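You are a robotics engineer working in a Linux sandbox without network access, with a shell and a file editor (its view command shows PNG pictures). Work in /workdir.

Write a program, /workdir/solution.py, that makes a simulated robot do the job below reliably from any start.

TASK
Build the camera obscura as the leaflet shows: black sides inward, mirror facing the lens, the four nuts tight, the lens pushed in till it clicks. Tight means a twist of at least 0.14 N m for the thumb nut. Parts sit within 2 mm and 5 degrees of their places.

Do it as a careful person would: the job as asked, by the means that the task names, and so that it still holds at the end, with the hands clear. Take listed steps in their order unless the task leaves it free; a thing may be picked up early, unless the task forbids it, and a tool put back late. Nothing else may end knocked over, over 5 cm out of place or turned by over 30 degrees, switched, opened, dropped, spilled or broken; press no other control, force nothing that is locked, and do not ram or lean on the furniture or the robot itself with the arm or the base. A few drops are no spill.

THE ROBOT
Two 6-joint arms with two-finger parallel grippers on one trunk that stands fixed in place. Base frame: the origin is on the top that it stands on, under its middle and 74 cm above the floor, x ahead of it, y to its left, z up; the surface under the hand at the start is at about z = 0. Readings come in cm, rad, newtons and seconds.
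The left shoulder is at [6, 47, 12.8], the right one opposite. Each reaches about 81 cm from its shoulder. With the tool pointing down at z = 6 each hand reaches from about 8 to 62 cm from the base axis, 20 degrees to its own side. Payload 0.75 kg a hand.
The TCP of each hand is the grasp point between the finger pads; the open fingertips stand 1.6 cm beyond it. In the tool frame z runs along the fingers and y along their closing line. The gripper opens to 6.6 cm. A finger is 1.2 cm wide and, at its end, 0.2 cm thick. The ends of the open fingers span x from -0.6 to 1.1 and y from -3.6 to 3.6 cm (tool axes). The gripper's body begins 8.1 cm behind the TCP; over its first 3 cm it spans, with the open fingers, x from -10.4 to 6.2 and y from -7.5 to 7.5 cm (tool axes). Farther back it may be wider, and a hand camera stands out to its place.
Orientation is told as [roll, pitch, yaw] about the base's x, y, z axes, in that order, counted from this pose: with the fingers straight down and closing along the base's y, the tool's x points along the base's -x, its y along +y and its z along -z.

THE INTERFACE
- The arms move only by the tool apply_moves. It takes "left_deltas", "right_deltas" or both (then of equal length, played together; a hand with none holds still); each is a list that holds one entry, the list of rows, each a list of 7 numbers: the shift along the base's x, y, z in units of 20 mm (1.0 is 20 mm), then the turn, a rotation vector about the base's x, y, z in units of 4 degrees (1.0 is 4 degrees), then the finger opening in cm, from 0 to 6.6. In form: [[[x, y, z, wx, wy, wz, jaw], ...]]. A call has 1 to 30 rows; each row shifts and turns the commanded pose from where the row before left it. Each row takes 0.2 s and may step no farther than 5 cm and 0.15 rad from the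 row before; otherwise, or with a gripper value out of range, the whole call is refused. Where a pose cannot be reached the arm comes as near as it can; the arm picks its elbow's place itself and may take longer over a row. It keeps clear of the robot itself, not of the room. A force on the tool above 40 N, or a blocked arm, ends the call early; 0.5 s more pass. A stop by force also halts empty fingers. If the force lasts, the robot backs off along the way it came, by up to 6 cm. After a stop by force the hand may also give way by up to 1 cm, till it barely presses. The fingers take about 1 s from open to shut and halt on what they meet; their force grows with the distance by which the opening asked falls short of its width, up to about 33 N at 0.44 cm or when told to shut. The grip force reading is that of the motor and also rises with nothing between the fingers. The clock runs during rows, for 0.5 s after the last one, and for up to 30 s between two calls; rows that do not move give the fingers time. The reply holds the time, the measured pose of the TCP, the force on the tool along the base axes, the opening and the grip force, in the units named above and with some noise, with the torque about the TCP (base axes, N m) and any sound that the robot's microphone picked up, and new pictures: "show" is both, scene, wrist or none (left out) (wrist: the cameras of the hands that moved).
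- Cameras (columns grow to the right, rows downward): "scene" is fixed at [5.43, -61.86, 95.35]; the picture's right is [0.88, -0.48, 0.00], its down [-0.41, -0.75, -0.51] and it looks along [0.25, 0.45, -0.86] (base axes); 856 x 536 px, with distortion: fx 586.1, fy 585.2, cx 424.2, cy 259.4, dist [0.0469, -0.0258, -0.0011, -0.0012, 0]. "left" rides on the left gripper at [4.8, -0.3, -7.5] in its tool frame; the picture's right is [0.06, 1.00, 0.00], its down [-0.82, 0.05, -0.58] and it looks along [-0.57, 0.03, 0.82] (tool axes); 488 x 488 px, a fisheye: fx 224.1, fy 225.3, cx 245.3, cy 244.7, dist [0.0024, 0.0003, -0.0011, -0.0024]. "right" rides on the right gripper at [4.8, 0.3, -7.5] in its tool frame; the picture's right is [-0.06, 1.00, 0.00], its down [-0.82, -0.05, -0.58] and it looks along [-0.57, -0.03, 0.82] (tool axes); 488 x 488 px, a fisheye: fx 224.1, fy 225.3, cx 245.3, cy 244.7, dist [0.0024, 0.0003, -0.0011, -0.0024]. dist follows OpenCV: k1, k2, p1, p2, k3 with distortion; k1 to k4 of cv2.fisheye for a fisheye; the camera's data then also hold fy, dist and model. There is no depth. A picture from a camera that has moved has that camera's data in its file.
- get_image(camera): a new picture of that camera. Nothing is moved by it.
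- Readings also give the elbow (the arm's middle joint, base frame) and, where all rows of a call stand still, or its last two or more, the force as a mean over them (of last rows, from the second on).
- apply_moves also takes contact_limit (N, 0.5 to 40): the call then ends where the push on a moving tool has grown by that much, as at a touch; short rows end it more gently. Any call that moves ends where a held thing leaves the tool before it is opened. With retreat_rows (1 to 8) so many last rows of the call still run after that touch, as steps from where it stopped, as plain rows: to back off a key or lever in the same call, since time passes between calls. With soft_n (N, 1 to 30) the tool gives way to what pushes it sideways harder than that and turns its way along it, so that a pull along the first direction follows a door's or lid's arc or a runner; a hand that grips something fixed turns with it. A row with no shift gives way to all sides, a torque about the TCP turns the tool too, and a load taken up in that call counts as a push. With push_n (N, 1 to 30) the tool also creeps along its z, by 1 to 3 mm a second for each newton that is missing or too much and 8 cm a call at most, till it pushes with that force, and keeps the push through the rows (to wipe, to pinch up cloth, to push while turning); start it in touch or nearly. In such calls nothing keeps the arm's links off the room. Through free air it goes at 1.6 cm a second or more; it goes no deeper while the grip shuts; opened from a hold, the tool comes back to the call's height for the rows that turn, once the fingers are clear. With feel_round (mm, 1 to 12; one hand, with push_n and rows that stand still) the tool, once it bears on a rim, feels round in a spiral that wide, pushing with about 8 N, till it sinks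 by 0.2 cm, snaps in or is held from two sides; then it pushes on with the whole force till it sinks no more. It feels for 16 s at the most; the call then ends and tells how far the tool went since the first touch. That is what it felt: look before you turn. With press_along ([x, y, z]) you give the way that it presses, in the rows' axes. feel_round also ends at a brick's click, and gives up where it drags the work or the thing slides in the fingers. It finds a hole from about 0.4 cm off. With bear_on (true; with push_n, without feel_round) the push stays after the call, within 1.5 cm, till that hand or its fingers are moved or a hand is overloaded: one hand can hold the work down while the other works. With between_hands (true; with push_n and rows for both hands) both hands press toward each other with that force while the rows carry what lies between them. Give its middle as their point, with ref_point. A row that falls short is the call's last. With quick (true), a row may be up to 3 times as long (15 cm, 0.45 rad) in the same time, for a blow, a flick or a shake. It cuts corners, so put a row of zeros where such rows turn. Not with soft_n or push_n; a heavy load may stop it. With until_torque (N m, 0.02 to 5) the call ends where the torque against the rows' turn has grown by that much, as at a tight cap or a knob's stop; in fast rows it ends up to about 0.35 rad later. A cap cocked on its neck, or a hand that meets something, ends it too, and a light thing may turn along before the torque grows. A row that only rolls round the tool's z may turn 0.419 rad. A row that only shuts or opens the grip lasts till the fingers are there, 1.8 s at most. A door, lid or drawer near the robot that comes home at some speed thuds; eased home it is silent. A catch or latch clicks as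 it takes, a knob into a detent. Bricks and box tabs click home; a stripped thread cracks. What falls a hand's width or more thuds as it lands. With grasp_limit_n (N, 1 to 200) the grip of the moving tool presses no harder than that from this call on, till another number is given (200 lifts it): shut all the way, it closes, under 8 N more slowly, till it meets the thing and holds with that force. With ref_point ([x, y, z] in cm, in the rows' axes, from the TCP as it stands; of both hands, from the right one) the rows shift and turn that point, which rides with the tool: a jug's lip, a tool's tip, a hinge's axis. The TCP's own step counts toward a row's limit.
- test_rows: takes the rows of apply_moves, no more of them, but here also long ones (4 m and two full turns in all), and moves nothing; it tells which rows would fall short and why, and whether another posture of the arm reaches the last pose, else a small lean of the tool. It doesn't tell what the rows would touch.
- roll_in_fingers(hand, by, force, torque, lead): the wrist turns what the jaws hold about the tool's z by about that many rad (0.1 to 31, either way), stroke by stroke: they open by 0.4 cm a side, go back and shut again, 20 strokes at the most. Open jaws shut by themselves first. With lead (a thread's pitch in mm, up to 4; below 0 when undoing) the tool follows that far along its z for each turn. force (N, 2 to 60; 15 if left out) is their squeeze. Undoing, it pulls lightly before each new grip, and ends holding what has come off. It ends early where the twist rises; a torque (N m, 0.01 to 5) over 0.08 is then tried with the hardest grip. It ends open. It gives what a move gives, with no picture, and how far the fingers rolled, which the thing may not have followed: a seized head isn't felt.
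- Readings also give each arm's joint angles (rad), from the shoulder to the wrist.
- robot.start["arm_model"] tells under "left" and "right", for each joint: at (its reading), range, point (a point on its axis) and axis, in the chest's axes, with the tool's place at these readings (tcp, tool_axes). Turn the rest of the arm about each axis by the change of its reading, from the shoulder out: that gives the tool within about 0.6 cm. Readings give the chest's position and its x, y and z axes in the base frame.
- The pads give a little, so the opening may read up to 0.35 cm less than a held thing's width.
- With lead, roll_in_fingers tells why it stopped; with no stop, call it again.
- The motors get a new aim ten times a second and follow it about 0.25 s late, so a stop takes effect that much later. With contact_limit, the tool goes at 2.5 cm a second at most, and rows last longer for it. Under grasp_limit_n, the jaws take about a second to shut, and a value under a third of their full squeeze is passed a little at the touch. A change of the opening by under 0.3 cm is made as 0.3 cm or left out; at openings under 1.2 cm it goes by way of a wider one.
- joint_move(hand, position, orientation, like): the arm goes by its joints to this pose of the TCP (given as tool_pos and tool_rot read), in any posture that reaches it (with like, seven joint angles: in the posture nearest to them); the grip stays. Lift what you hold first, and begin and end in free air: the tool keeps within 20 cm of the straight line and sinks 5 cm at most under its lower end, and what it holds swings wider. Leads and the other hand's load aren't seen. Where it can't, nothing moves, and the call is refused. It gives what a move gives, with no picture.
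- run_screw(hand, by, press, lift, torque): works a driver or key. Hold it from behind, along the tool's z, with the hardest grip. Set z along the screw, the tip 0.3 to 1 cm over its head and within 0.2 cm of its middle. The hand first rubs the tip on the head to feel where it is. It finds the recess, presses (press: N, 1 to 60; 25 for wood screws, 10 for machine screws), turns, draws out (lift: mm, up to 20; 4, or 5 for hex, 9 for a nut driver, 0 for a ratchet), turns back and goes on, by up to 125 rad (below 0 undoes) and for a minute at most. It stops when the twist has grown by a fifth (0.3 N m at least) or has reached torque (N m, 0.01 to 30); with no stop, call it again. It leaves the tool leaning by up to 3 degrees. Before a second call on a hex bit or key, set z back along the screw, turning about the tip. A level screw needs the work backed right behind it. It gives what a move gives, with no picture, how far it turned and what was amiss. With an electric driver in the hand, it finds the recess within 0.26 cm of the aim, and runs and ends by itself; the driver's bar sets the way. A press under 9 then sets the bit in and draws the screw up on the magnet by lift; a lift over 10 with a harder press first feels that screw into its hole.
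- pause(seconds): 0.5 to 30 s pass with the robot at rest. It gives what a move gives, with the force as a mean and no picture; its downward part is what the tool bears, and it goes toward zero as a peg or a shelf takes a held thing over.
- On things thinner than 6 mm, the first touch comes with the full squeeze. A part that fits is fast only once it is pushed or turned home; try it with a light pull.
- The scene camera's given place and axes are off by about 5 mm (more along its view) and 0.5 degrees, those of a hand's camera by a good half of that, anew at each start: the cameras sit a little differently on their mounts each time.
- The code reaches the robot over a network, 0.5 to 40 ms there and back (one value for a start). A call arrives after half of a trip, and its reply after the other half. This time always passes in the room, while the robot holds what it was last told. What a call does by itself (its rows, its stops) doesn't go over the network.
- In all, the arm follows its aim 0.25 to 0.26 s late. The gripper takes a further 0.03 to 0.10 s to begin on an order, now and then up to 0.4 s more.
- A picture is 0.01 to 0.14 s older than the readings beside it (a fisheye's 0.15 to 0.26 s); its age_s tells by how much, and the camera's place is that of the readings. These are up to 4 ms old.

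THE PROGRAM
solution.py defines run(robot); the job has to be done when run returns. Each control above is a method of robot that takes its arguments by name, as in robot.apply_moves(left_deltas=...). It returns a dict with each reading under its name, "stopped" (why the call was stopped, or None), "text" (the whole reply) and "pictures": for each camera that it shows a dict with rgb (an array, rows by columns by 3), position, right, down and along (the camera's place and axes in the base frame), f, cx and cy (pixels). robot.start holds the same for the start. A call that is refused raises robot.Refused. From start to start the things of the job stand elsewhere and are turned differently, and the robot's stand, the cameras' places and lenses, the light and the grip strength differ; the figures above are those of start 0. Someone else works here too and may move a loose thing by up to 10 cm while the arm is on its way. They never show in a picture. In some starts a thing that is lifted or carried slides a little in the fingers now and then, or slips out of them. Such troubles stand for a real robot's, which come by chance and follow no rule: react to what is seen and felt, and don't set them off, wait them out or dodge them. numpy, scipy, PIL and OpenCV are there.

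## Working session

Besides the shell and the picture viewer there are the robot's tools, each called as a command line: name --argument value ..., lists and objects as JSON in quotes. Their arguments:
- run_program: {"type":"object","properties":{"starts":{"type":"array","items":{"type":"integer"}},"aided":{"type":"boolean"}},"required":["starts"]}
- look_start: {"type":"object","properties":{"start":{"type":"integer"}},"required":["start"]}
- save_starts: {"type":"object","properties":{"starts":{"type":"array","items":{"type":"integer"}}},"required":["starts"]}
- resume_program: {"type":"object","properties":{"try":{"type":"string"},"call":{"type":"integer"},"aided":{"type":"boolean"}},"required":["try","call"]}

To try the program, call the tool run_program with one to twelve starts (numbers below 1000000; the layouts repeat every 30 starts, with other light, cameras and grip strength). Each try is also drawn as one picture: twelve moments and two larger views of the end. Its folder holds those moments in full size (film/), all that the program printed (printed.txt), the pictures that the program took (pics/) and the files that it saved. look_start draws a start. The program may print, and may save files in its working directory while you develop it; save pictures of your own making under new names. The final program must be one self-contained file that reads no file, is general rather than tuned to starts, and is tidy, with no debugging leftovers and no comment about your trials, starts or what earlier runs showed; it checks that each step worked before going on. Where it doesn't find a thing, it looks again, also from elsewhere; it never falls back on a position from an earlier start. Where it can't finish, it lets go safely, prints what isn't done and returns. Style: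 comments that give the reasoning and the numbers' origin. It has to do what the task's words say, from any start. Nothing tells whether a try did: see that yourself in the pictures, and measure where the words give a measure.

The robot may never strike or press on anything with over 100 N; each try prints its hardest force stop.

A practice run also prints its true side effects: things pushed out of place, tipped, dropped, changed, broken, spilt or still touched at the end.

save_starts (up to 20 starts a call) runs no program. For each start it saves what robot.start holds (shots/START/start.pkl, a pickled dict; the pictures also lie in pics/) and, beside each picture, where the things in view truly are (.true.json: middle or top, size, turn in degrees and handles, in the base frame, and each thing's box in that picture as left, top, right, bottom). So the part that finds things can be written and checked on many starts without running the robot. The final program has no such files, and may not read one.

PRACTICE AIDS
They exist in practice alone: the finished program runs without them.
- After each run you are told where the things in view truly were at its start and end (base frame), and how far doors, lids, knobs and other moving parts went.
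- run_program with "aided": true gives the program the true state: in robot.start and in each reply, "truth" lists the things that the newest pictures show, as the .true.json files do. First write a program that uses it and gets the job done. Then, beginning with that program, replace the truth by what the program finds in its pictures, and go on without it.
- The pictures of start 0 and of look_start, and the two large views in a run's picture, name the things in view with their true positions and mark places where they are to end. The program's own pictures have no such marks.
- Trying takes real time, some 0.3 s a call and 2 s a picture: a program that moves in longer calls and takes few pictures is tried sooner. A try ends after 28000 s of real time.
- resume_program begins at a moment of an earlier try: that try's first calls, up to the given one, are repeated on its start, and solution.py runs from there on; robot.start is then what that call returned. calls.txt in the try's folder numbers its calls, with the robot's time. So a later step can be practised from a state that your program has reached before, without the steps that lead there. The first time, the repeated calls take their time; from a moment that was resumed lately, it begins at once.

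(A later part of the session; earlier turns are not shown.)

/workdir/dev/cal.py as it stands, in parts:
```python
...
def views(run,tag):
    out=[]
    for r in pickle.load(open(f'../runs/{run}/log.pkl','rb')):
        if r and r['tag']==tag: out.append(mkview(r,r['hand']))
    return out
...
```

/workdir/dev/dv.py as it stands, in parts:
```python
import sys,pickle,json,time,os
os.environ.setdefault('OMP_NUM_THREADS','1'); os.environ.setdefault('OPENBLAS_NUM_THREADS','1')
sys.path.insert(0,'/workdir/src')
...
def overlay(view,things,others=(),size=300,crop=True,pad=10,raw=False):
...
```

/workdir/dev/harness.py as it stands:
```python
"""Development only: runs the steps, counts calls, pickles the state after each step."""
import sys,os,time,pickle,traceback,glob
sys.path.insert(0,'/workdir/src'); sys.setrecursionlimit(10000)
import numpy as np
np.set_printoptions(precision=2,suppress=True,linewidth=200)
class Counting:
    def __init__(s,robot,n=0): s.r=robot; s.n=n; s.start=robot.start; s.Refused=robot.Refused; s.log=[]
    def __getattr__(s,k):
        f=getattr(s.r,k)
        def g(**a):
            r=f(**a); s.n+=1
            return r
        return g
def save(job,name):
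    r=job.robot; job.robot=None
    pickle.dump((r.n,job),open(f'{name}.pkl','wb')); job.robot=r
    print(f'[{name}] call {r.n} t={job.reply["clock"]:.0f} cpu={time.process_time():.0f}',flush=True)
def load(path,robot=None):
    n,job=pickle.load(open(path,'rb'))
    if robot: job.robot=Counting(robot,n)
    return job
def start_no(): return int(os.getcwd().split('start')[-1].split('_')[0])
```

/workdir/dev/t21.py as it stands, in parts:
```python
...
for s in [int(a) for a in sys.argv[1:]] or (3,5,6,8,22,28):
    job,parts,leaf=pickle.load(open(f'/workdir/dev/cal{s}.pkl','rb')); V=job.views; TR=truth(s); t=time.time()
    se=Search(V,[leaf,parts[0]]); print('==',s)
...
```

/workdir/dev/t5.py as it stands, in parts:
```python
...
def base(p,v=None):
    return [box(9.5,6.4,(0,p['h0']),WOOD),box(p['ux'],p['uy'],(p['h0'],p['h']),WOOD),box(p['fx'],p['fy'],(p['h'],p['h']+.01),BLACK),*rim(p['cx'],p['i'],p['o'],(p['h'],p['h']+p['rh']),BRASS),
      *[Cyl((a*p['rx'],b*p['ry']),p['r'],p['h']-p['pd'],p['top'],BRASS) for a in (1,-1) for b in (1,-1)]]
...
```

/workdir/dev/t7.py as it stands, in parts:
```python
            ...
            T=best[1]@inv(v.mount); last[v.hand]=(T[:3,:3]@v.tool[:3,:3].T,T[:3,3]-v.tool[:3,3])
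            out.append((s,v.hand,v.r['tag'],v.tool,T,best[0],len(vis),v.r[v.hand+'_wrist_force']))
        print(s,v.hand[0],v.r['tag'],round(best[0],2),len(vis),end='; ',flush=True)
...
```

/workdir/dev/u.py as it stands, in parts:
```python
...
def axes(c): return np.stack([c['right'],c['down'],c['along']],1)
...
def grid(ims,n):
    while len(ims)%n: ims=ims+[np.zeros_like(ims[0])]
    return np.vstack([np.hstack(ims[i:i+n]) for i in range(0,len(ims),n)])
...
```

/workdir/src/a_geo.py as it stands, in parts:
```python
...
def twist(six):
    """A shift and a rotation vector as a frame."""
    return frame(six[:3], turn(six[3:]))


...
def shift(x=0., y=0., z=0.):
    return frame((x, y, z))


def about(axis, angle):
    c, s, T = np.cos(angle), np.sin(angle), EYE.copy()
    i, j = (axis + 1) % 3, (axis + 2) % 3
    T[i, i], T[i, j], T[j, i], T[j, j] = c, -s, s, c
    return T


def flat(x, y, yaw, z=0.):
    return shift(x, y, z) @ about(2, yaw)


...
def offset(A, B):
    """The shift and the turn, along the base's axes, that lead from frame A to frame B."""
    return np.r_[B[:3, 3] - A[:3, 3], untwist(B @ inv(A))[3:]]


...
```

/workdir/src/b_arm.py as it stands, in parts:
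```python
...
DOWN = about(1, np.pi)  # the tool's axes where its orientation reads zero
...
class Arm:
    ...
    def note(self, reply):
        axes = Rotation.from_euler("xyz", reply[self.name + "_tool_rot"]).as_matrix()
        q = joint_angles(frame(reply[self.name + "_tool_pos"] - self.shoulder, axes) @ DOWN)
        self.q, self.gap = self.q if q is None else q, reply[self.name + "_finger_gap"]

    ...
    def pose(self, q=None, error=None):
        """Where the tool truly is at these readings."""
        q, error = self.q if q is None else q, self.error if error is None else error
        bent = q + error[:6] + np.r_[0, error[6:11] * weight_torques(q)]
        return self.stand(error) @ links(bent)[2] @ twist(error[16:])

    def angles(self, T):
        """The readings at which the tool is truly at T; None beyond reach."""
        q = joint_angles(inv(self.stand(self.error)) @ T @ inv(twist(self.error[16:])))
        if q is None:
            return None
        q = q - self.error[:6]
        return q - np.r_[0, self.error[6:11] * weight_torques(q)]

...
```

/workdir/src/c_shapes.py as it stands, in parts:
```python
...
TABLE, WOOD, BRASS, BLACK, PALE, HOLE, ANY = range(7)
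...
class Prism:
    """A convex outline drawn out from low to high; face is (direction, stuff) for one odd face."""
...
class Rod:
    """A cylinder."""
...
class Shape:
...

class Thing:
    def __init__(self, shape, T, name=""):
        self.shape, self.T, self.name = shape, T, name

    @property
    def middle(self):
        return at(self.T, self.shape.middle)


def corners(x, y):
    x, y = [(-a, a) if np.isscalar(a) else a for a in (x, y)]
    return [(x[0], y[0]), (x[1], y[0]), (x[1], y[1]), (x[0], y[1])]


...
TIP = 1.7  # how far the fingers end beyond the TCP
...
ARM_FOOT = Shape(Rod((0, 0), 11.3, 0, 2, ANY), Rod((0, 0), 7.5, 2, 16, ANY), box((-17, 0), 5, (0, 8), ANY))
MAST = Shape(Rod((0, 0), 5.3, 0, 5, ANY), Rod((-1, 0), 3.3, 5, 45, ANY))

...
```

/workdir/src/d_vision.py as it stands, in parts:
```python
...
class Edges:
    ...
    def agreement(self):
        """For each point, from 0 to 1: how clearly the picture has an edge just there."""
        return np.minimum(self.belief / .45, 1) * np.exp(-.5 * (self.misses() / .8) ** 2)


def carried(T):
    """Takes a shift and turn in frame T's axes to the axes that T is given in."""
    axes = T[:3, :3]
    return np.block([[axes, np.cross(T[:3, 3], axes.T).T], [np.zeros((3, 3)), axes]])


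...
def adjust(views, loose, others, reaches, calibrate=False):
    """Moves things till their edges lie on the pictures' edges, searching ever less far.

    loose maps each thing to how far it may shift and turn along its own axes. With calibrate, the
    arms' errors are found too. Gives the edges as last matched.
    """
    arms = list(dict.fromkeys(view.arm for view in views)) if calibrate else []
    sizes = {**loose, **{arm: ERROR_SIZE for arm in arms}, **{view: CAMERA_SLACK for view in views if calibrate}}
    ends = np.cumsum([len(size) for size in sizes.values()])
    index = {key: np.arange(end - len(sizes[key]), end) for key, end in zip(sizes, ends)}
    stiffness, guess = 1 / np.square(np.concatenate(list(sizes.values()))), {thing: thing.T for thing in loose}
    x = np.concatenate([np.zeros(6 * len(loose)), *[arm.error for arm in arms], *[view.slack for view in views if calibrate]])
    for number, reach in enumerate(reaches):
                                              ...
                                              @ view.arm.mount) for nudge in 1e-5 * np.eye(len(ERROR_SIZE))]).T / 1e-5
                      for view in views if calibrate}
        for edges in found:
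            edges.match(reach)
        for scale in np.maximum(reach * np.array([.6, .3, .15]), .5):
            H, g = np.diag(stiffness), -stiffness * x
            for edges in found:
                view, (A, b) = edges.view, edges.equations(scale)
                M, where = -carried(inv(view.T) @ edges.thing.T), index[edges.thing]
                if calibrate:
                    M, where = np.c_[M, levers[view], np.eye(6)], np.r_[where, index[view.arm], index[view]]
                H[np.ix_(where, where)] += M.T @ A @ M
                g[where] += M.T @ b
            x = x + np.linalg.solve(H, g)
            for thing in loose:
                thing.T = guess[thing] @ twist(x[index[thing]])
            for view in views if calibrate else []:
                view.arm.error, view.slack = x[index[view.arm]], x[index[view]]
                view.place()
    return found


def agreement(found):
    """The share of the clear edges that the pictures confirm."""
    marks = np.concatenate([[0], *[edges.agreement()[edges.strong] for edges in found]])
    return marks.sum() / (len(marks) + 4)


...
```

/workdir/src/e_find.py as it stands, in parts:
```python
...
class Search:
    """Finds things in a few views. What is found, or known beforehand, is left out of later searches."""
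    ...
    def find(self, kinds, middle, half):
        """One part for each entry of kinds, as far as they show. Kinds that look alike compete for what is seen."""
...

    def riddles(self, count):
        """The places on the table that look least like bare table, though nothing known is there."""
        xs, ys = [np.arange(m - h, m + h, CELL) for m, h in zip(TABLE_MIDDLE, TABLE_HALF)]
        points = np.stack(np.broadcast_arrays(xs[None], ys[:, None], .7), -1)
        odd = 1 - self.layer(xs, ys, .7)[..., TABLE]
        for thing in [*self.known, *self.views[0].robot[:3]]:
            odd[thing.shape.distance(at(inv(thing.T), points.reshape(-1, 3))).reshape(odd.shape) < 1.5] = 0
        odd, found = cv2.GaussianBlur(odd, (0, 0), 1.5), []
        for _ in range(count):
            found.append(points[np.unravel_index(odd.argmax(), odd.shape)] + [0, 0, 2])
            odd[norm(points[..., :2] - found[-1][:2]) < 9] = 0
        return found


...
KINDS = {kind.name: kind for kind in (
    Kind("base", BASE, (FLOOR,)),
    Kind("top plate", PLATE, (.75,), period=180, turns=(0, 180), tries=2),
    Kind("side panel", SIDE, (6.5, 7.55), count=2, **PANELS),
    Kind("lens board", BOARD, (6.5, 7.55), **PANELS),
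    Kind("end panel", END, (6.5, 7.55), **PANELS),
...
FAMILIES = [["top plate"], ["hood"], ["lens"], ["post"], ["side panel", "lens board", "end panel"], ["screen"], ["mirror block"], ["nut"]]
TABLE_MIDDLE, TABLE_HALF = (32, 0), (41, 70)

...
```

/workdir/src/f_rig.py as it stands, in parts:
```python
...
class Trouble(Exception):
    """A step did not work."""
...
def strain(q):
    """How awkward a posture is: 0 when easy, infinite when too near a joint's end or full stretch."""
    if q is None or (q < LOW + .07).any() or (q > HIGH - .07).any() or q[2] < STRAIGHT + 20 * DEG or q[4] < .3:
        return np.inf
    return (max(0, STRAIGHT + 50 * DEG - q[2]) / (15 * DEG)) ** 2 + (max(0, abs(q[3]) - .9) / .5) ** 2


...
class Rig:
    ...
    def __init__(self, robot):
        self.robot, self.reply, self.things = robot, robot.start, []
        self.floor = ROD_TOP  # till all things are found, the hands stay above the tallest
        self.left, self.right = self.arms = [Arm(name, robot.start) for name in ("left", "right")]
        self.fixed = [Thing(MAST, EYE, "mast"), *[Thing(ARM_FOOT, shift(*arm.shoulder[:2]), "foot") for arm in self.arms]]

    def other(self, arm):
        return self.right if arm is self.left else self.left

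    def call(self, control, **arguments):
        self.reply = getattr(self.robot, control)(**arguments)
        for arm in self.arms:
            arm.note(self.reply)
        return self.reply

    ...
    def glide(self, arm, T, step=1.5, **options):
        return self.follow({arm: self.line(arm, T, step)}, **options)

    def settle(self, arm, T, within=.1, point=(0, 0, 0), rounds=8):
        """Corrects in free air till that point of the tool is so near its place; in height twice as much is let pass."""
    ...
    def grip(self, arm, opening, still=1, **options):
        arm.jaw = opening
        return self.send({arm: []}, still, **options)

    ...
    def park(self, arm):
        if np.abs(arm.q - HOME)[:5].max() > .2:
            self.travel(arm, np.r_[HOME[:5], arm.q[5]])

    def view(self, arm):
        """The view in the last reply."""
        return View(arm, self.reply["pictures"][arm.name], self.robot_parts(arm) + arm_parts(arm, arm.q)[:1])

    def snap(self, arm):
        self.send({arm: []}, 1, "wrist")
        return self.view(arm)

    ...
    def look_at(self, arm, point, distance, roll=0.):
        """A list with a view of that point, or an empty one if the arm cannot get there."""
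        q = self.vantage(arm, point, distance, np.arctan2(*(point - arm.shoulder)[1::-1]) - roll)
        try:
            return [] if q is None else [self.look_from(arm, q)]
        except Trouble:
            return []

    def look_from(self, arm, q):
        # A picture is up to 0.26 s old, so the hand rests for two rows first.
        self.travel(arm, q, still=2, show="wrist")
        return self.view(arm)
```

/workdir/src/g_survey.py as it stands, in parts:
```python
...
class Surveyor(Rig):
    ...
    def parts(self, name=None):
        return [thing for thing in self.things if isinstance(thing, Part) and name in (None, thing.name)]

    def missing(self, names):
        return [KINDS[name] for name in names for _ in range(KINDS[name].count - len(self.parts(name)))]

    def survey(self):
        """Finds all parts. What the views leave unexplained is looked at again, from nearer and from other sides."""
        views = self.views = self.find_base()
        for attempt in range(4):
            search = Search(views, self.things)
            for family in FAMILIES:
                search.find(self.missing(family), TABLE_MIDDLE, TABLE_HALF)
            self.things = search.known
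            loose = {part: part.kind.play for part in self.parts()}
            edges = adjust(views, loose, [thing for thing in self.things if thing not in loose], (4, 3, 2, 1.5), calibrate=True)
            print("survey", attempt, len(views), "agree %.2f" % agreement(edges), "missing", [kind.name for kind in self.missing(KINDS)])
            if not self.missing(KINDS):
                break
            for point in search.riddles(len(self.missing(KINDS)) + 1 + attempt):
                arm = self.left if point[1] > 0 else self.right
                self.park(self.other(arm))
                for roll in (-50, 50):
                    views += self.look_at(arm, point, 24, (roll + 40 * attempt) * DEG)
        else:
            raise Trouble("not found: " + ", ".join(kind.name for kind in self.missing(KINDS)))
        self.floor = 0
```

View /workdir/a.png

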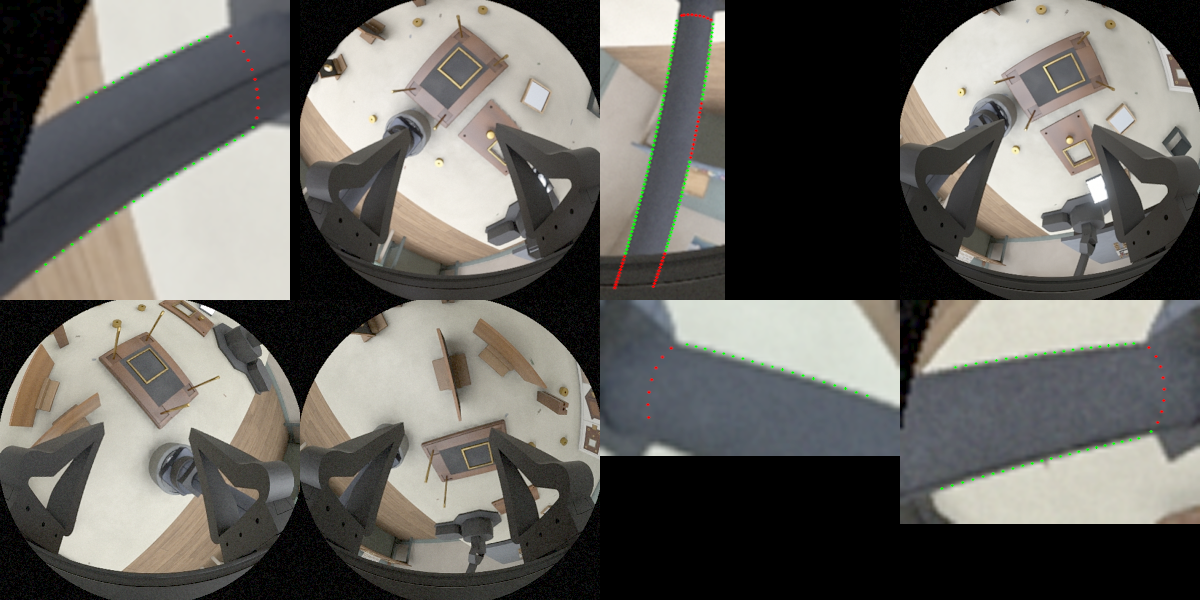

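```bash
cd /workdir; python - <<'E'
p='/workdir/src/c_shapes.py'; s=open(p).read()
s=s.replace('''MAST = Shape(Rod((0, 0), 5.3, 0, 5, ANY), Rod((-1, 0), 3.3, 5, 45, ANY))''','''MAST = Shape(Rod((0, 0), 4.9, 0, 4.5, ANY), Rod((0, 0), 4.2, 4.5, 6.5, ANY), Rod((0, 0), 3.1, 6.5, 12.5, ANY))
POLE = Shape(Prism(corners((-2, 1.5), 1.7), 10, 60, ANY, top=corners((-19, -15.5), 1.7)))  # leans back from the mast''')
open(p,'w').write(s)
p='/workdir/src/f_rig.py'; s=open(p).read()
s=s.replace('''[Thing(MAST, EYE, "mast"), *''','''[Thing(MAST, EYE, "mast"), Thing(POLE, EYE, "mast"), *''')
open(p,'w').write(s)
p='/workdir/src/e_find.py'; s=open(p).read()
s=s.replace('''    def riddles(self, count):''','''    def riddles(self, count, fixed):''').replace('[*self.known, *self.views[0].robot[:3]]','self.known + fixed')
s=s.replace("TABLE_MIDDLE, TABLE_HALF = (32, 0), (41, 70)","TABLE_MIDDLE, TABLE_HALF = (32, 0), (39.5, 70)")
open(p,'w').write(s)
p='/workdir/src/g_survey.py'; s=open(p).read()
a=s.index('        for attempt in range(4):')
s=s[:a]+'''        lacking, looks = None, 0
        while lacking != []:
            search = Search(views, self.things)
            found = [part for family in FAMILIES for part in search.find(self.missing(family), TABLE_MIDDLE, TABLE_HALF)]
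            self.things = search.known
            loose, lacking = {part: part.kind.play for part in self.parts()}, self.missing(KINDS)
            edges = adjust(views, loose, [thing for thing in self.things if thing not in loose], (4, 3, 2, 1.5), calibrate=True)
            print("survey", looks, len(views), "agree %.2f" % agreement(edges), "missing", [kind.name[:6] for kind in lacking])
            if lacking and not found:  # otherwise the better calibration may be enough
                if looks == 3:
                    raise Trouble("not found: " + ", ".join(kind.name for kind in lacking))
                looks += 1
                for point in search.riddles(min(len(lacking), 3) + looks, self.fixed):
                    arm = self.left if point[1] > 0 else self.right
                    self.park(self.other(arm))
                    for roll in (-90, 10):
                        views += self.look_at(arm, point, 24, (roll + 40 * looks) * DEG)
        self.floor = 0
'''
open(p,'w').write(s)
E
```

```text
(no output)
```

run_program --starts '[0,4,9,24,26,3]'

```text
start 0: the program ran to its end; ended at 96 s after 22 calls; force stops 0; side effects: none; picture: runs/013_start0/film.png
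truly, at the start (base frame, cm): camera base middle [25.4, -7.8, 5.5], turned -3.0 degrees; mirror block middle [30.5, -53.0, 3.1], turned -109.0 degrees; grooved post middle [55.8, 18.9, 4.0], turned -66.0 degrees; grooved post middle [19.7, 12.7, 4.0], turned -174.0 degrees; grooved post middle [37.1, 32.0, 4.0], turned -128.0 degrees; grooved post middle [32.2, 18.8, 4.0], turned -178.0 degrees; side panel middle [27.5, 11.8, 4.6], turned -102.0 degrees; side panel middle [39.4, 11.5, 4.6], turned -65.0 degrees; end panel middle [30.4, 29.8, 4.6], turned -99.0 degrees; lens board middle [16.6, 20.3, 4.6], turned -80.0 degrees; top plate middle [21.8, -32.9, 1.4], turned -11.0 degrees; frosted screen middle [59.4, -44.5, 0.7], turned -105.0 degrees; viewing hood middle [44.3, -26.4, 2.8], turned 35.0 degrees; thumb nut middle [36.9, 24.7, 0.6], turned 29.0 degrees; thumb nut middle [35.1, -35.2, 0.6], turned 101.0 degrees; thumb nut middle [43.6, -15.5, 0.6], turned -164.0 degrees
truly, at the end (base frame, cm): camera base middle [25.4, -7.8, 5.5], turned -3.0 degrees; mirror block middle [30.5, -53.0, 3.1], turned -109.0 degrees; grooved post middle [55.8, 18.9, 4.0], turned -66.0 degrees; grooved post middle [19.7, 12.7, 4.0], turned -174.0 degrees; grooved post middle [37.1, 32.0, 4.0], turned -128.0 degrees; grooved post middle [32.2, 18.8, 4.0], turned -178.0 degrees; side panel middle [27.5, 11.8, 4.6], turned -102.0 degrees; side panel middle [39.4, 11.5, 4.6], turned -65.0 degrees; end panel middle [30.4, 29.8, 4.6], turned -99.0 degrees; lens board middle [16.6, 20.3, 4.6], turned -80.0 degrees; top plate middle [21.8, -32.9, 1.4], turned -11.0 degrees; frosted screen middle [59.4, -44.5, 0.7], turned -105.0 degrees; viewing hood middle [44.3, -26.4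, 2.8], turned 35.0 degrees; thumb nut middle [36.9, 24.7, 0.6], turned 29.0 degrees; thumb nut middle [35.1, -35.2, 0.6], turned 101.0 degrees; thumb nut middle [43.6, -15.5, 0.6], turned -164.0 degrees
survey 0 30 agree 0.82 missing []
WRONG nut [ 16.28 -22.79   0.55] [-18.82  12.41  -0.05  -0.     0.    -1.65]
[-0.9  -0.08] [0.07 0.1 ] leaflet [ 54.5 -16.5]
[survey] call 22 t=96 cpu=46

start 4: the program ran to its end; ended at 97 s after 24 calls; force stops 0; side effects: none; picture: runs/013_start4/film.png
truly, at the start (base frame, cm): camera base middle [24.0, 15.1, 5.5], turned -135.0 degrees; mirror block middle [28.7, -22.6, 3.1], turned -76.0 degrees; grooved post middle [46.6, 10.0, 4.0], turned 57.0 degrees; grooved post middle [51.4, 60.3, 4.0], turned 129.0 degrees; grooved post middle [44.5, 51.3, 4.0], turned -33.0 degrees; grooved post middle [42.7, 24.0, 4.0], turned 71.0 degrees; side panel middle [26.0, 35.4, 4.6], turned -88.0 degrees; side panel middle [35.2, 40.1, 4.6], turned -80.0 degrees; end panel middle [44.4, 43.6, 4.6], turned -73.0 degrees; lens board middle [20.0, 55.4, 4.6], turned -109.0 degrees; top plate middle [16.9, -7.1, 1.4], turned -7.0 degrees; frosted screen middle [17.6, -22.0, 0.7], turned 91.0 degrees; viewing hood middle [42.8, -12.5, 2.8], turned 77.0 degrees; thumb nut middle [39.9, 10.7, 0.6], turned 86.0 degrees; thumb nut middle [52.2, 16.6, 0.6], turned 109.0 degrees; thumb nut middle [45.0, -0.3, 0.6], turned 142.0 degrees
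truly, at the end (base frame, cm): camera base middle [24.0, 15.1, 5.5], turned -135.0 degrees; mirror block middle [28.7, -22.6, 3.1], turned -76.0 degrees; grooved post middle [46.6, 10.0, 4.0], turned 57.0 degrees; grooved post middle [51.4, 60.3, 4.0], turned 129.0 degrees; grooved post middle [44.5, 51.3, 4.0], turned -33.0 degrees; grooved post middle [42.7, 24.0, 4.0], turned 71.0 degrees; side panel middle [26.0, 35.4, 4.6], turned -88.0 degrees; side panel middle [35.2, 40.1, 4.6], turned -80.0 degrees; end panel middle [44.4, 43.6, 4.6], turned -73.0 degrees; lens board middle [20.0, 55.4, 4.6], turned -109.0 degrees; top plate middle [16.9, -7.1, 1.4], turned -7.0 degrees; frosted screen middle [17.6, -22.0, 0.7], turned 91.0 degrees; viewing hood middle [42.8, -12.5, 2.8], turned 77.0 degrees; thumb nut middle [39.9, 10.7, 0.6], turned 86.0 degrees; thumb nut middle [52.2, 16.6, 0.6], turned 109.0 degrees; thumb nut middle [45.0, -0.3, 0.6], turned 142.0 degrees
survey 0 32 agree 0.82 missing []
WRONG nut [47.73 19.29  0.57] [-4.47  2.69 -0.03  0.   -0.   -1.98]
[0.84 0.11] [0.19 0.14] leaflet [58.  12.5]
[survey] call 24 t=97 cpu=45

start 9: the program ran to its end; ended at 99 s after 23 calls; force stops 0; side effects: none; picture: runs/013_start9/film.png
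truly, at the start (base frame, cm): camera base middle [35.0, -13.0, 5.5], turned -13.0 degrees; mirror block middle [25.2, -53.4, 3.1], turned -67.0 degrees; grooved post middle [41.6, 7.4, 4.0], turned -28.0 degrees; grooved post middle [38.2, 37.8, 4.0], turned 64.0 degrees; grooved post middle [42.8, 28.3, 4.0], turned 82.0 degrees; grooved post middle [39.7, -0.6, 4.0], turned 19.0 degrees; side panel middle [15.0, 3.2, 4.6], turned -83.0 degrees; side panel middle [29.4, 9.3, 4.6], turned -67.0 degrees; end panel middle [33.0, 26.4, 4.6], turned -111.0 degrees; lens board middle [11.4, 27.9, 4.6], turned -78.0 degrees; top plate middle [23.4, -33.7, 1.4], turned 45.0 degrees; frosted screen middle [67.6, -44.6, 0.7], turned 36.0 degrees; viewing hood middle [44.4, -39.3, 2.8], turned 49.0 degrees; thumb nut middle [43.8, 13.0, 0.6], turned 2.0 degrees; thumb nut middle [12.2, -7.3, 0.6], turned -3.0 degrees; thumb nut middle [50.0, -21.0, 0.6], turned -157.0 degrees
truly, at the end (base frame, cm): camera base middle [35.0, -13.0, 5.5], turned -13.0 degrees; mirror block middle [25.2, -53.4, 3.1], turned -67.0 degrees; grooved post middle [41.6, 7.4, 4.0], turned -28.0 degrees; grooved post middle [38.2, 37.8, 4.0], turned 64.0 degrees; grooved post middle [42.8, 28.3, 4.0], turned 82.0 degrees; grooved post middle [39.7, -0.6, 4.0], turned 19.0 degrees; side panel middle [15.0, 3.2, 4.6], turned -83.0 degrees; side panel middle [29.4, 9.3, 4.6], turned -67.0 degrees; end panel middle [33.0, 26.4, 4.6], turned -111.0 degrees; lens board middle [11.4, 27.9, 4.6], turned -78.0 degrees; top plate middle [23.4, -33.7, 1.4], turned 45.0 degrees; frosted screen middle [67.6, -44.6, 0.7], turned 36.0 degrees; viewing hood middle [44.4, -39.3, 2.8], turned 49.0 degrees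; thumb nut middle [43.8, 13.0, 0.6], turned 2.0 degrees; thumb nut middle [12.2, -7.3, 0.6], turned -3.0 degrees; thumb nut middle [39.1, -31.0, 0.6], turned 67.0 degrees
survey 0 31 agree 0.78 missing []
WRONG nut [ 39.48 -31.13   0.55] [-10.52 -10.13  -0.05   0.    -0.     2.89]
[ 0.45 -0.  ] [0.13 0.14] leaflet [ 56.  -10.5]
[survey] call 23 t=99 cpu=46

start 24: the program ran to its end; ended at 158 s after 30 calls; force stops 0; side effects: none; picture: runs/013_start24/film.png
truly, at the start (base frame, cm): camera base middle [17.8, -8.7, 5.5], turned -102.0 degrees; mirror block middle [27.6, -45.2, 3.1], turned -94.0 degrees; grooved post middle [26.8, 5.2, 4.0], turned 148.0 degrees; grooved post middle [36.1, -16.0, 4.0], turned 80.0 degrees; grooved post middle [13.9, 19.2, 4.0], turned -11.0 degrees; grooved post middle [35.9, 9.7, 4.0], turned -45.0 degrees; side panel middle [7.9, 9.7, 4.6], turned -60.0 degrees; side panel middle [18.5, 13.3, 4.6], turned -90.0 degrees; end panel middle [26.6, 17.8, 4.6], turned -88.0 degrees; lens board middle [6.7, 29.8, 4.6], turned -56.0 degrees; top plate middle [21.8, -31.9, 1.4], turned -165.0 degrees; frosted screen middle [-4.3, -29.0, 0.7], turned -68.0 degrees; viewing hood middle [22.8, -59.9, 2.8], turned -81.0 degrees; thumb nut middle [37.3, -22.9, 0.6], turned 71.0 degrees; thumb nut middle [-1.7, -21.6, 0.6], turned 85.0 degrees; thumb nut middle [30.9, -19.6, 0.6], turned -100.0 degrees
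truly, at the end (base frame, cm): camera base middle [17.8, -8.7, 5.5], turned -102.0 degrees; mirror block middle [27.6, -45.2, 3.1], turned -94.0 degrees; grooved post middle [26.8, 5.2, 4.0], turned 148.0 degrees; grooved post middle [36.1, -16.0, 4.0], turned 80.0 degrees; grooved post middle [13.9, 19.2, 4.0], turned -11.0 degrees; grooved post middle [35.9, 9.7, 4.0], turned -45.0 degrees; side panel middle [7.9, 9.7, 4.6], turned -60.0 degrees; side panel middle [18.5, 13.3, 4.6], turned -90.0 degrees; end panel middle [26.6, 17.8, 4.6], turned -88.0 degrees; lens board middle [6.7, 29.8, 4.6], turned -56.0 degrees; top plate middle [21.8, -31.9, 1.4], turned -165.0 degrees; frosted screen middle [-4.3, -29.0, 0.7], turned -68.0 degrees; viewing hood middle [22.8, -59.9, 2.8], turned -81.0 degrees; thumb nut middle [37.3, -22.9, 0.6], turned 71.0 degrees; thumb nut middle [-1.7, -21.6, 0.6], turned 85.0 degrees; thumb nut middle [30.9, -19.6, 0.6], turned -100.0 degrees
survey 0 33 agree 0.80 missing ['lens b']
survey 0 33 agree 0.80 missing ['lens b']
survey 1 37 agree 0.80 missing []
WRONG nut [ 2.58 -9.6   0.57] [ 4.28 12.   -0.04 -0.    0.   -1.34]
[-0.49  0.13] [0.06 0.13] leaflet [ 46.5 -10.5]
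[survey] call 30 t=158 cpu=61

start 26: the program ran to its end; ended at 93 s after 22 calls; force stops 0; side effects: none; picture: runs/013_start26/film.png
truly, at the start (base frame, cm): camera base middle [35.9, -4.3, 5.5], turned -82.0 degrees; mirror block middle [8.2, -30.2, 3.1], turned -109.0 degrees; grooved post middle [25.0, 5.6, 4.0], turned 167.0 degrees; grooved post middle [36.7, 43.4, 4.0], turned -145.0 degrees; grooved post middle [8.9, 34.0, 4.0], turned 135.0 degrees; grooved post middle [22.6, 14.3, 4.0], turned 3.0 degrees; side panel middle [12.1, 17.0, 4.6], turned -77.0 degrees; side panel middle [28.8, 16.5, 4.6], turned -87.0 degrees; end panel middle [31.8, 31.3, 4.6], turned -87.0 degrees; lens board middle [21.1, 37.3, 4.6], turned -71.0 degrees; top plate middle [22.4, -25.6, 1.4], turned -87.0 degrees; frosted screen middle [55.8, -36.3, 0.7], turned 88.0 degrees; viewing hood middle [39.3, -27.0, 2.8], turned -116.0 degrees; thumb nut middle [37.9, 14.3, 0.6], turned 40.0 degrees; thumb nut middle [6.3, -4.6, 0.6], turned 110.0 degrees; thumb nut middle [6.9, -10.2, 0.6], turned -55.0 degrees
truly, at the end (base frame, cm): camera base middle [35.9, -4.3, 5.5], turned -82.0 degrees; mirror block middle [8.2, -30.2, 3.1], turned -109.0 degrees; grooved post middle [25.0, 5.6, 4.0], turned 167.0 degrees; grooved post middle [36.7, 43.4, 4.0], turned -145.0 degrees; grooved post middle [8.9, 34.0, 4.0], turned 135.0 degrees; grooved post middle [22.6, 14.3, 4.0], turned 3.0 degrees; side panel middle [12.1, 17.0, 4.6], turned -77.0 degrees; side panel middle [28.8, 16.5, 4.6], turned -87.0 degrees; end panel middle [31.8, 31.3, 4.6], turned -87.0 degrees; lens board middle [21.1, 37.3, 4.6], turned -71.0 degrees; top plate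 middle [22.4, -25.6, 1.4], turned -87.0 degrees; frosted screen middle [55.8, -36.3, 0.7], turned 88.0 degrees; viewing hood middle [39.3, -27.0, 2.8], turned -116.0 degrees; thumb nut middle [37.9, 14.3, 0.6], turned 40.0 degrees; thumb nut middle [6.3, -4.6, 0.6], turned 110.0 degrees; thumb nut middle [6.9, -10.2, 0.6], turned -55.0 degrees
survey 0 30 agree 0.78 missing ['lens', 'screen', 'nut', 'nut']
survey 0 30 agree 0.78 missing []
WRONG nut [ 48.68 -19.71   0.55] [ 10.78 -34.01  -0.06   0.    -0.    -0.66]
[0.9  0.21] [0.11 0.15] leaflet [53.  -5.5]
[survey] call 22 t=93 cpu=54

start 3: the program ran to its end; ended at 106 s after 25 calls; force stops 0; side effects: none; picture: runs/013_start3/film.png
truly, at the start (base frame, cm): camera base middle [18.8, -1.8, 5.5], turned -87.0 degrees; mirror block middle [19.6, -34.3, 3.1], turned -83.0 degrees; grooved post middle [35.3, 26.0, 4.0], turned -70.0 degrees; grooved post middle [15.1, 27.5, 4.0], turned 111.0 degrees; grooved post middle [40.4, 22.2, 4.0], turned 61.0 degrees; grooved post middle [8.1, 29.2, 4.0], turned -19.0 degrees; side panel middle [15.0, 16.2, 4.6], turned -57.0 degrees; side panel middle [25.0, 18.9, 4.6], turned -59.0 degrees; end panel middle [32.1, 33.5, 4.6], turned -93.0 degrees; lens board middle [21.3, 36.1, 4.6], turned -104.0 degrees; top plate middle [1.9, -16.2, 1.4], turned -72.0 degrees; frosted screen middle [30.0, -49.8, 0.7], turned -44.0 degrees; viewing hood middle [41.3, 0.1, 2.8], turned 3.0 degrees; thumb nut middle [36.3, 8.0, 0.6], turned 74.0 degrees; thumb nut middle [47.6, -18.1, 0.6], turned -162.0 degrees; thumb nut middle [40.3, -35.9, 0.6], turned 31.0 degrees
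truly, at the end (base frame, cm): camera base middle [18.8, -1.8, 5.5], turned -87.0 degrees; mirror block middle [19.6, -34.3, 3.1], turned -83.0 degrees; grooved post middle [35.3, 26.0, 4.0], turned -70.0 degrees; grooved post middle [15.1, 27.5, 4.0], turned 111.0 degrees; grooved post middle [40.4, 22.2, 4.0], turned 61.0 degrees; grooved post middle [8.1, 29.2, 4.0], turned -19.0 degrees; side panel middle [15.0, 16.2, 4.6], turned -57.0 degrees; side panel middle [25.0, 18.9, 4.6], turned -59.0 degrees; end panel middle [32.1, 33.5, 4.6], turned -93.0 degrees; lens board middle [21.3, 36.1, 4.6], turned -104.0 degrees; top plate middle [1.9, -16.2, 1.4], turned -72.0 degrees; frosted screen middle [30.0, -49.8, 0.7], turned -44.0 degrees; viewing hood middle [41.3, 0.1, 2.8], turned 3.0 degrees; thumb nut middle [36.3, 8.0, 0.6], turned 74.0 degrees; thumb nut middle [40.3, -35.9, 0.6], turned 31.0 degrees; thumb nut middle [35.1, -35.9, 0.6], turned 21.0 degrees
survey 0 33 agree 0.81 missing ['screen']
survey 0 33 agree 0.81 missing []
WRONG nut [ 35.02 -36.3    0.57] [-5.28 -0.4  -0.03  0.    0.   -0.51]
[ 0.15 -0.09] [0.17 0.18] leaflet [ 53. -10.]
[survey] call 25 t=106 cpu=53
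```

```bash
cd /workdir
python - <<'E'
p='/workdir/src/d_vision.py'; s=open(p).read()
s=s.replace('''    loose maps each thing to how far it may shift and turn along its own axes. With calibrate, the
    arms' errors are found too. Gives the edges as last matched.''','''    loose maps each thing to how far it may shift and turn along the axes of its pivot. With calibrate,
    the arms' errors are found too. Gives the edges as last matched.''')
s=s.replace('M, where = -carried(inv(view.T) @ edges.thing.T), index','M, where = -carried(inv(view.T) @ edges.thing.T @ edges.thing.pivot), index')
s=s.replace('thing.T = guess[thing] @ twist(x[index[thing]])','thing.T = guess[thing] @ thing.pivot @ twist(x[index[thing]]) @ inv(thing.pivot)')
open(p,'w').write(s)
p='/workdir/src/c_shapes.py'; s=open(p).read()
s=s.replace('''class Thing:
''','''class Thing:
    pivot = EYE

''')
open(p,'w').write(s)
E
cat > solution.py <<'E'
import os; os.environ['OPENBLAS_NUM_THREADS']='1'
import sys; sys.path.insert(0,'/workdir/dev')
from harness import *
from g_survey import *
import dv,u
def pinch(x,y,z,yaw=0.,lean=0.): return flat(x,y,yaw*DEG,z)@DOWN@about(1,lean*DEG)@shift(-.27,0,-TIP)
def run(robot):
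    cv2.setNumThreads(1)
    job=load(f'/workdir/runs/013_start{start_no()}/survey.pkl',robot); job.views=None; base=job.base; ims=[]
    opts=[(strain(a.angles(base.T@pinch(0,0,1.66,y)@shift(z=-6))),a,y) for a in job.arms for y in (0,180)]
    _,arm,y=min(opts,key=lambda o:o[0]); G=pinch(0,0,1.66,y); print(opts[0][0],arm.name,y)
    job.park(job.other(arm))
    def rep(t): r=job.reply; print(t,'t%.0f'%r['clock'],'miss',offset(base.T@G,arm.pose())/np.repeat([1,DEG],3),'F',r[arm.name+'_wrist_force'],r.get(arm.name+'_mean force'),'gap',arm.gap,r[arm.name+'_grip_force'])
    def look(v):
        T=base.T; E=adjust([v],{base:np.array([1,1,.2,.005,.005,.05])},[t for t in job.things if t is not base],(6,4,2,1.5)); print('  fit %.2f'%agreement(E),offset(T,base.T)/np.repeat([1,DEG],3)); ims.append(dv.overlay(v,[base],size=488,crop=False))
    look(job.look_from(arm,arm.angles(base.T@G@shift(z=-12)))); rep('above')
    job.glide(arm,base.T@G@shift(z=-5)); look(job.snap(arm)); rep('5')
    job.glide(arm,base.T@G@shift(z=-1.2)); job.settle(arm,base.T@G@shift(z=-1)); look(job.snap(arm)); rep('1')
    job.settle(arm,base.T@G@shift(z=-1)); job.settle(arm,base.T@G,rounds=3); rep('down')
    job.call('pause',seconds=.5); rep('pause')
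    job.grip(arm,0,2); rep('shut')
    T0=arm.pose()
    for h in (1,2,3.5,5):
        job.glide(arm,shift(z=h)@T0,still=2); rep('lift%g'%h)
    base.T=arm.pose()@inv(G); v=job.snap(arm); T=base.T
    E=adjust([v],{base:np.array([1,1,2,.05,.1,.05])},[],(16,12,8,6,4,2,1.5)); print('  fit %.2f'%agreement(E),offset(T,base.T)/np.repeat([1,DEG],3),base.T[:3,3]); ims.append(dv.overlay(v,[base],size=488,crop=False))
    u.save('/workdir/a.png',u.grid(ims,2)); print(job.reply['text'])
    job.arm,job.G,job.T0=arm,G,T0; save(job,'lifted')
E
```

```text
(no output)
```

resume_program --try "013_start26" --call 22

```text
start 26: the program ran to its end; ended at 119 s after 22 calls; force stops 0; side effects: obscura base is still touched; obscura base does not stay where it was left; picture: runs/014_start26/film.png
truly, at the start (base frame, cm): camera base middle [35.9, -4.3, 5.5], turned -82.0 degrees; mirror block middle [8.2, -30.2, 3.1], turned -109.0 degrees; grooved post middle [25.0, 5.6, 4.0], turned 167.0 degrees; grooved post middle [36.7, 43.4, 4.0], turned -145.0 degrees; grooved post middle [8.9, 34.0, 4.0], turned 135.0 degrees; grooved post middle [22.6, 14.3, 4.0], turned 3.0 degrees; side panel middle [12.1, 17.0, 4.6], turned -77.0 degrees; side panel middle [28.8, 16.5, 4.6], turned -87.0 degrees; end panel middle [31.8, 31.3, 4.6], turned -87.0 degrees; lens board middle [21.1, 37.3, 4.6], turned -71.0 degrees; top plate middle [22.4, -25.6, 1.4], turned -87.0 degrees; frosted screen middle [55.8, -36.3, 0.7], turned 88.0 degrees; viewing hood middle [39.3, -27.0, 2.8], turned -116.0 degrees; thumb nut middle [37.9, 14.3, 0.6], turned 40.0 degrees; thumb nut middle [6.3, -4.6, 0.6], turned 110.0 degrees; thumb nut middle [6.9, -10.2, 0.6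], turned -55.0 degrees
truly, at the end (base frame, cm): camera base middle [35.8, -4.3, 8.3], turned -82.0 degrees; mirror block middle [8.2, -30.2, 3.1], turned -109.0 degrees; grooved post middle [25.0, 5.6, 4.0], turned 167.0 degrees; grooved post middle [36.7, 43.4, 4.0], turned -145.0 degrees; grooved post middle [8.9, 34.0, 4.0], turned 135.0 degrees; grooved post middle [22.6, 14.3, 4.0], turned 3.0 degrees; side panel middle [12.1, 17.0, 4.6], turned -77.0 degrees; side panel middle [28.8, 16.5, 4.6], turned -87.0 degrees; end panel middle [31.8, 31.3, 4.6], turned -87.0 degrees; lens board middle [21.1, 37.3, 4.6], turned -71.0 degrees; top plate middle [22.4, -25.6, 1.4], turned -87.0 degrees; frosted screen middle [55.8, -36.3, 0.7], turned 88.0 degrees; viewing hood middle [39.3, -27.0, 2.8], turned -116.0 degrees; thumb nut middle [37.9, 14.3, 0.6], turned 40.0 degrees; thumb nut middle [6.3, -4.6, 0.6], turned 110.0 degrees; thumb nut middle [6.9, -10.2, 0.6], turned -55.0 degrees
inf right 0
  fit 0.85 [-0.04 -0.12  0.03  0.02 -0.08 -0.03]
above t99 miss [-0.21  0.44 10.73 -1.79  0.7  -0.28] F [-6.2, -9.9, -2.5] [-6.61, -9.61, -2.48] gap 6.59 0.1
  fit 0.79 [ 0.01  0.02  0.04  0.13  0.09 -0.04]
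5 t101 miss [ 0.21 -0.39  4.42 -0.76  0.67  0.07] F [5.5, 8.3, 1.0] [5.94, 8.78, 0.55] gap 6.59 0.0
  fit 0.74 [ 0.01  0.01  0.01  0.05 -0.07  0.06]
1 t105 miss [-0.02  0.09  0.93 -0.07  0.09 -0.07] F [-6.1, -8.7, -1.1] [-6.27, -8.69, -0.25] gap 6.59 0.1
down t110 miss [ 0.05 -0.    0.01 -0.05 -0.03  0.08] F [3.3, 3.4, 14.6] None gap 6.59 0.0
pause t111 miss [ 0.05 -0.    0.01 -0.05 -0.03  0.08] F [3.7, 4.1, 13.5] [3.45, 3.51, 13.85] gap 6.59 0.1
shut t113 miss [ 0.01  0.02  0.02 -0.05 -0.03  0.08] F [-1.7, -2.0, 9.1] [0.49, -1.04, 8.71] gap 6.08 28.8
lift1 t114 miss [-0.2  -0.33  0.08 -1.03  0.61  0.2 ] F [-4.9, -7.3, -12.0] [-5.27, -6.87, -11.68] gap 6.08 29.2
lift2 t115 miss [-0.02 -0.05  1.12 -0.9   0.6  -0.17] F [-1.5, -3.7, -13.6] [-2.32, -3.3, -13.79] gap 6.08 28.6
lift3.5 t116 miss [-0.01 -0.03  1.98 -1.49  0.87  0.02] F [8.8, 11.8, -15.0] [4.7, 6.57, -15.26] gap 6.08 29.1
   stop: clock: 118.2 left_tool_pos: [30.59, 47.05, 28.97] left_tool_rot: [0.007, -0.014, -0.066] left_wrist_force: [-0.4, -0.5, 0.8] left_mean force: [1.44, 0.16, 0.52] left_wrist_torque: [0.02, 0.05, 0.06] l
lift5 t118 miss [ 0.01  0.03  2.95 -1.88  1.25  0.1 ] F [0.6, 1.3, -8.2] [7.56, 11.46, -19.15] gap 6.08 29.2
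  fit 0.73 [-0.05 -0.03 -0.16  0.77 -0.05 -0.23] [36.62 -4.35  3.03]
clock: 118.9
left_tool_pos: [30.59, 47.05, 28.97]
left_tool_rot: [0.007, -0.014, -0.066]
left_wrist_force: [-0.2, 0.6, 1.0]
left_mean force: [0.39, -0.05, 0.36]
left_wrist_torque: [0.03, 0.06, -0.01]
left_finger_gap: 6.59
left_grip_force: 0.0
left_joint angles: [0.002, -0.363, 0.0, 1.733, -0.005, 1.759, -0.066]
left_elbow: [0.9, 47.01, 42.99]
right_tool_pos: [35.95, -4.72, 6.35]
right_tool_rot: [-0.033, -0.037, -1.32]
right_wrist_force: [-0.5, 0.6, -7.2]
right_mean force: [0.35, 0.76, -7.59]
right_wrist_torque: [-0.21, 0.07, 0.06]
right_finger_gap: 6.08
right_grip_force: 29.1
right_joint angles: [0.956, 0.677, 0.0, 1.1, -0.005, 1.414, 2.276]
right_elbow: [19.49, -27.79, 32.52]
right joints allow a turn about the tool's z of: [0.698, -5.236]
chest position: [-0.01, -0.0, 12.8]
chest axes: [[1.0, 0.0, -0.0001], [0.0, 1.0, 0.0], [0.0001, 0.0, 1.0]]
stops so far: 1
[lifted] call 44 t=119 cpu=1
```

```bash
cd /workdir; tail -5 runs/014_start26/calls.txt | cut -c1-400; ls runs/014_start26
```

```text
40 113.7 s apply_moves
41 115.0 s apply_moves
42 116.3 s apply_moves
43 118.2 s apply_moves
44 118.9 s apply_moves
calls.txt
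film
film.png
lifted.pkl
pics
printed.txt
solution.py
```

View /workdir/a.png

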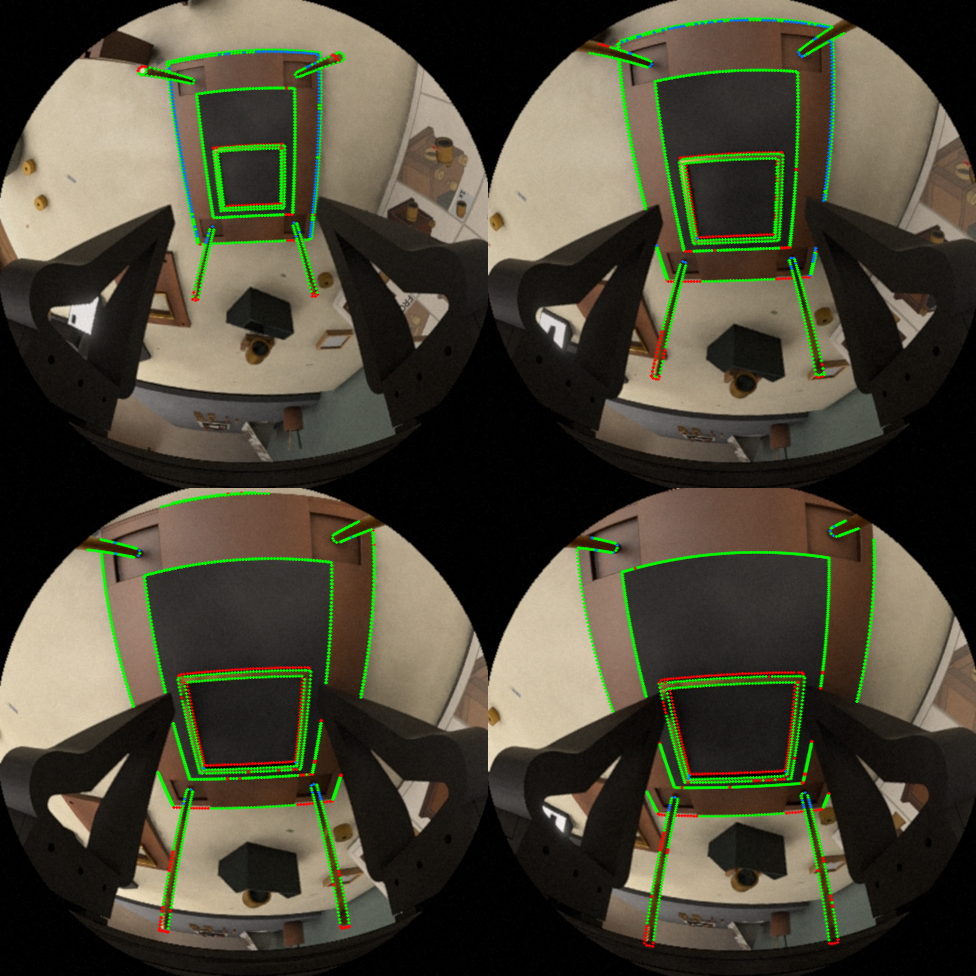

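```bash
cd /workdir; sed -i 's/print("   stop:", reply\["text"\]\[:200\].replace("\\n", " "))/print("   stop:", reply["stopped"], [line for line in reply["text"].split("\\n") if not line.startswith(("left", "right", "chest", "clock", "stops"))])/' src/f_rig.py; grep -n "stop:" src/f_rig.py
cat > solution.py <<'E'
import os; os.environ['OPENBLAS_NUM_THREADS']='1'
import sys; sys.path.insert(0,'/workdir/dev')
from harness import *
from g_survey import *
import dv,u
def run(robot):
    cv2.setNumThreads(1)
    job=load(f'/workdir/runs/014_start26/lifted.pkl',robot); base=job.base; arm,G,T0=job.arm,job.G,job.T0
    arm.note(robot.start); job.reply=robot.start; arm.aim=arm.q
    def rep(t,T): r=job.reply; print(t,'t%.0f'%r['clock'],'miss',offset(T,arm.pose())/np.repeat([1,DEG],3),'dq',(arm.q-arm.angles(T))*1e3,'F',r.get(arm.name+'_mean force'),'gap',arm.gap)
    for h in (1,2,3,4,5,6,7,8,9,10,10,10):
        T=shift(z=h)@T0; job.glide(arm,T,step=.7,still=2); rep('lift%g'%h,T)
    job.call('pause',seconds=5); rep('p',T)
    for k in range(1,5):
        T=shift(-2.5*k,-.5*k,10)@T0@about(2,-k*.2); job.glide(arm,T,step=1,still=2); rep('move',T)
    for h in (7,4,2,1,0,-.5,-1,-1.5):
        T=shift(-10,-2,h)@T0@about(2,-.8); job.glide(arm,T,step=1,still=2); rep('down%g'%h,T)
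    job.grip(arm,6.6,3); rep('open',T)
    job.glide(arm,shift(z=12)@arm.pose(),still=2)
E
```

```text
80:                print("   stop:", reply["stopped"], [line for line in reply["text"].split("\n") if not line.startswith(("left", "right", "chest", "clock", "stops"))])
```

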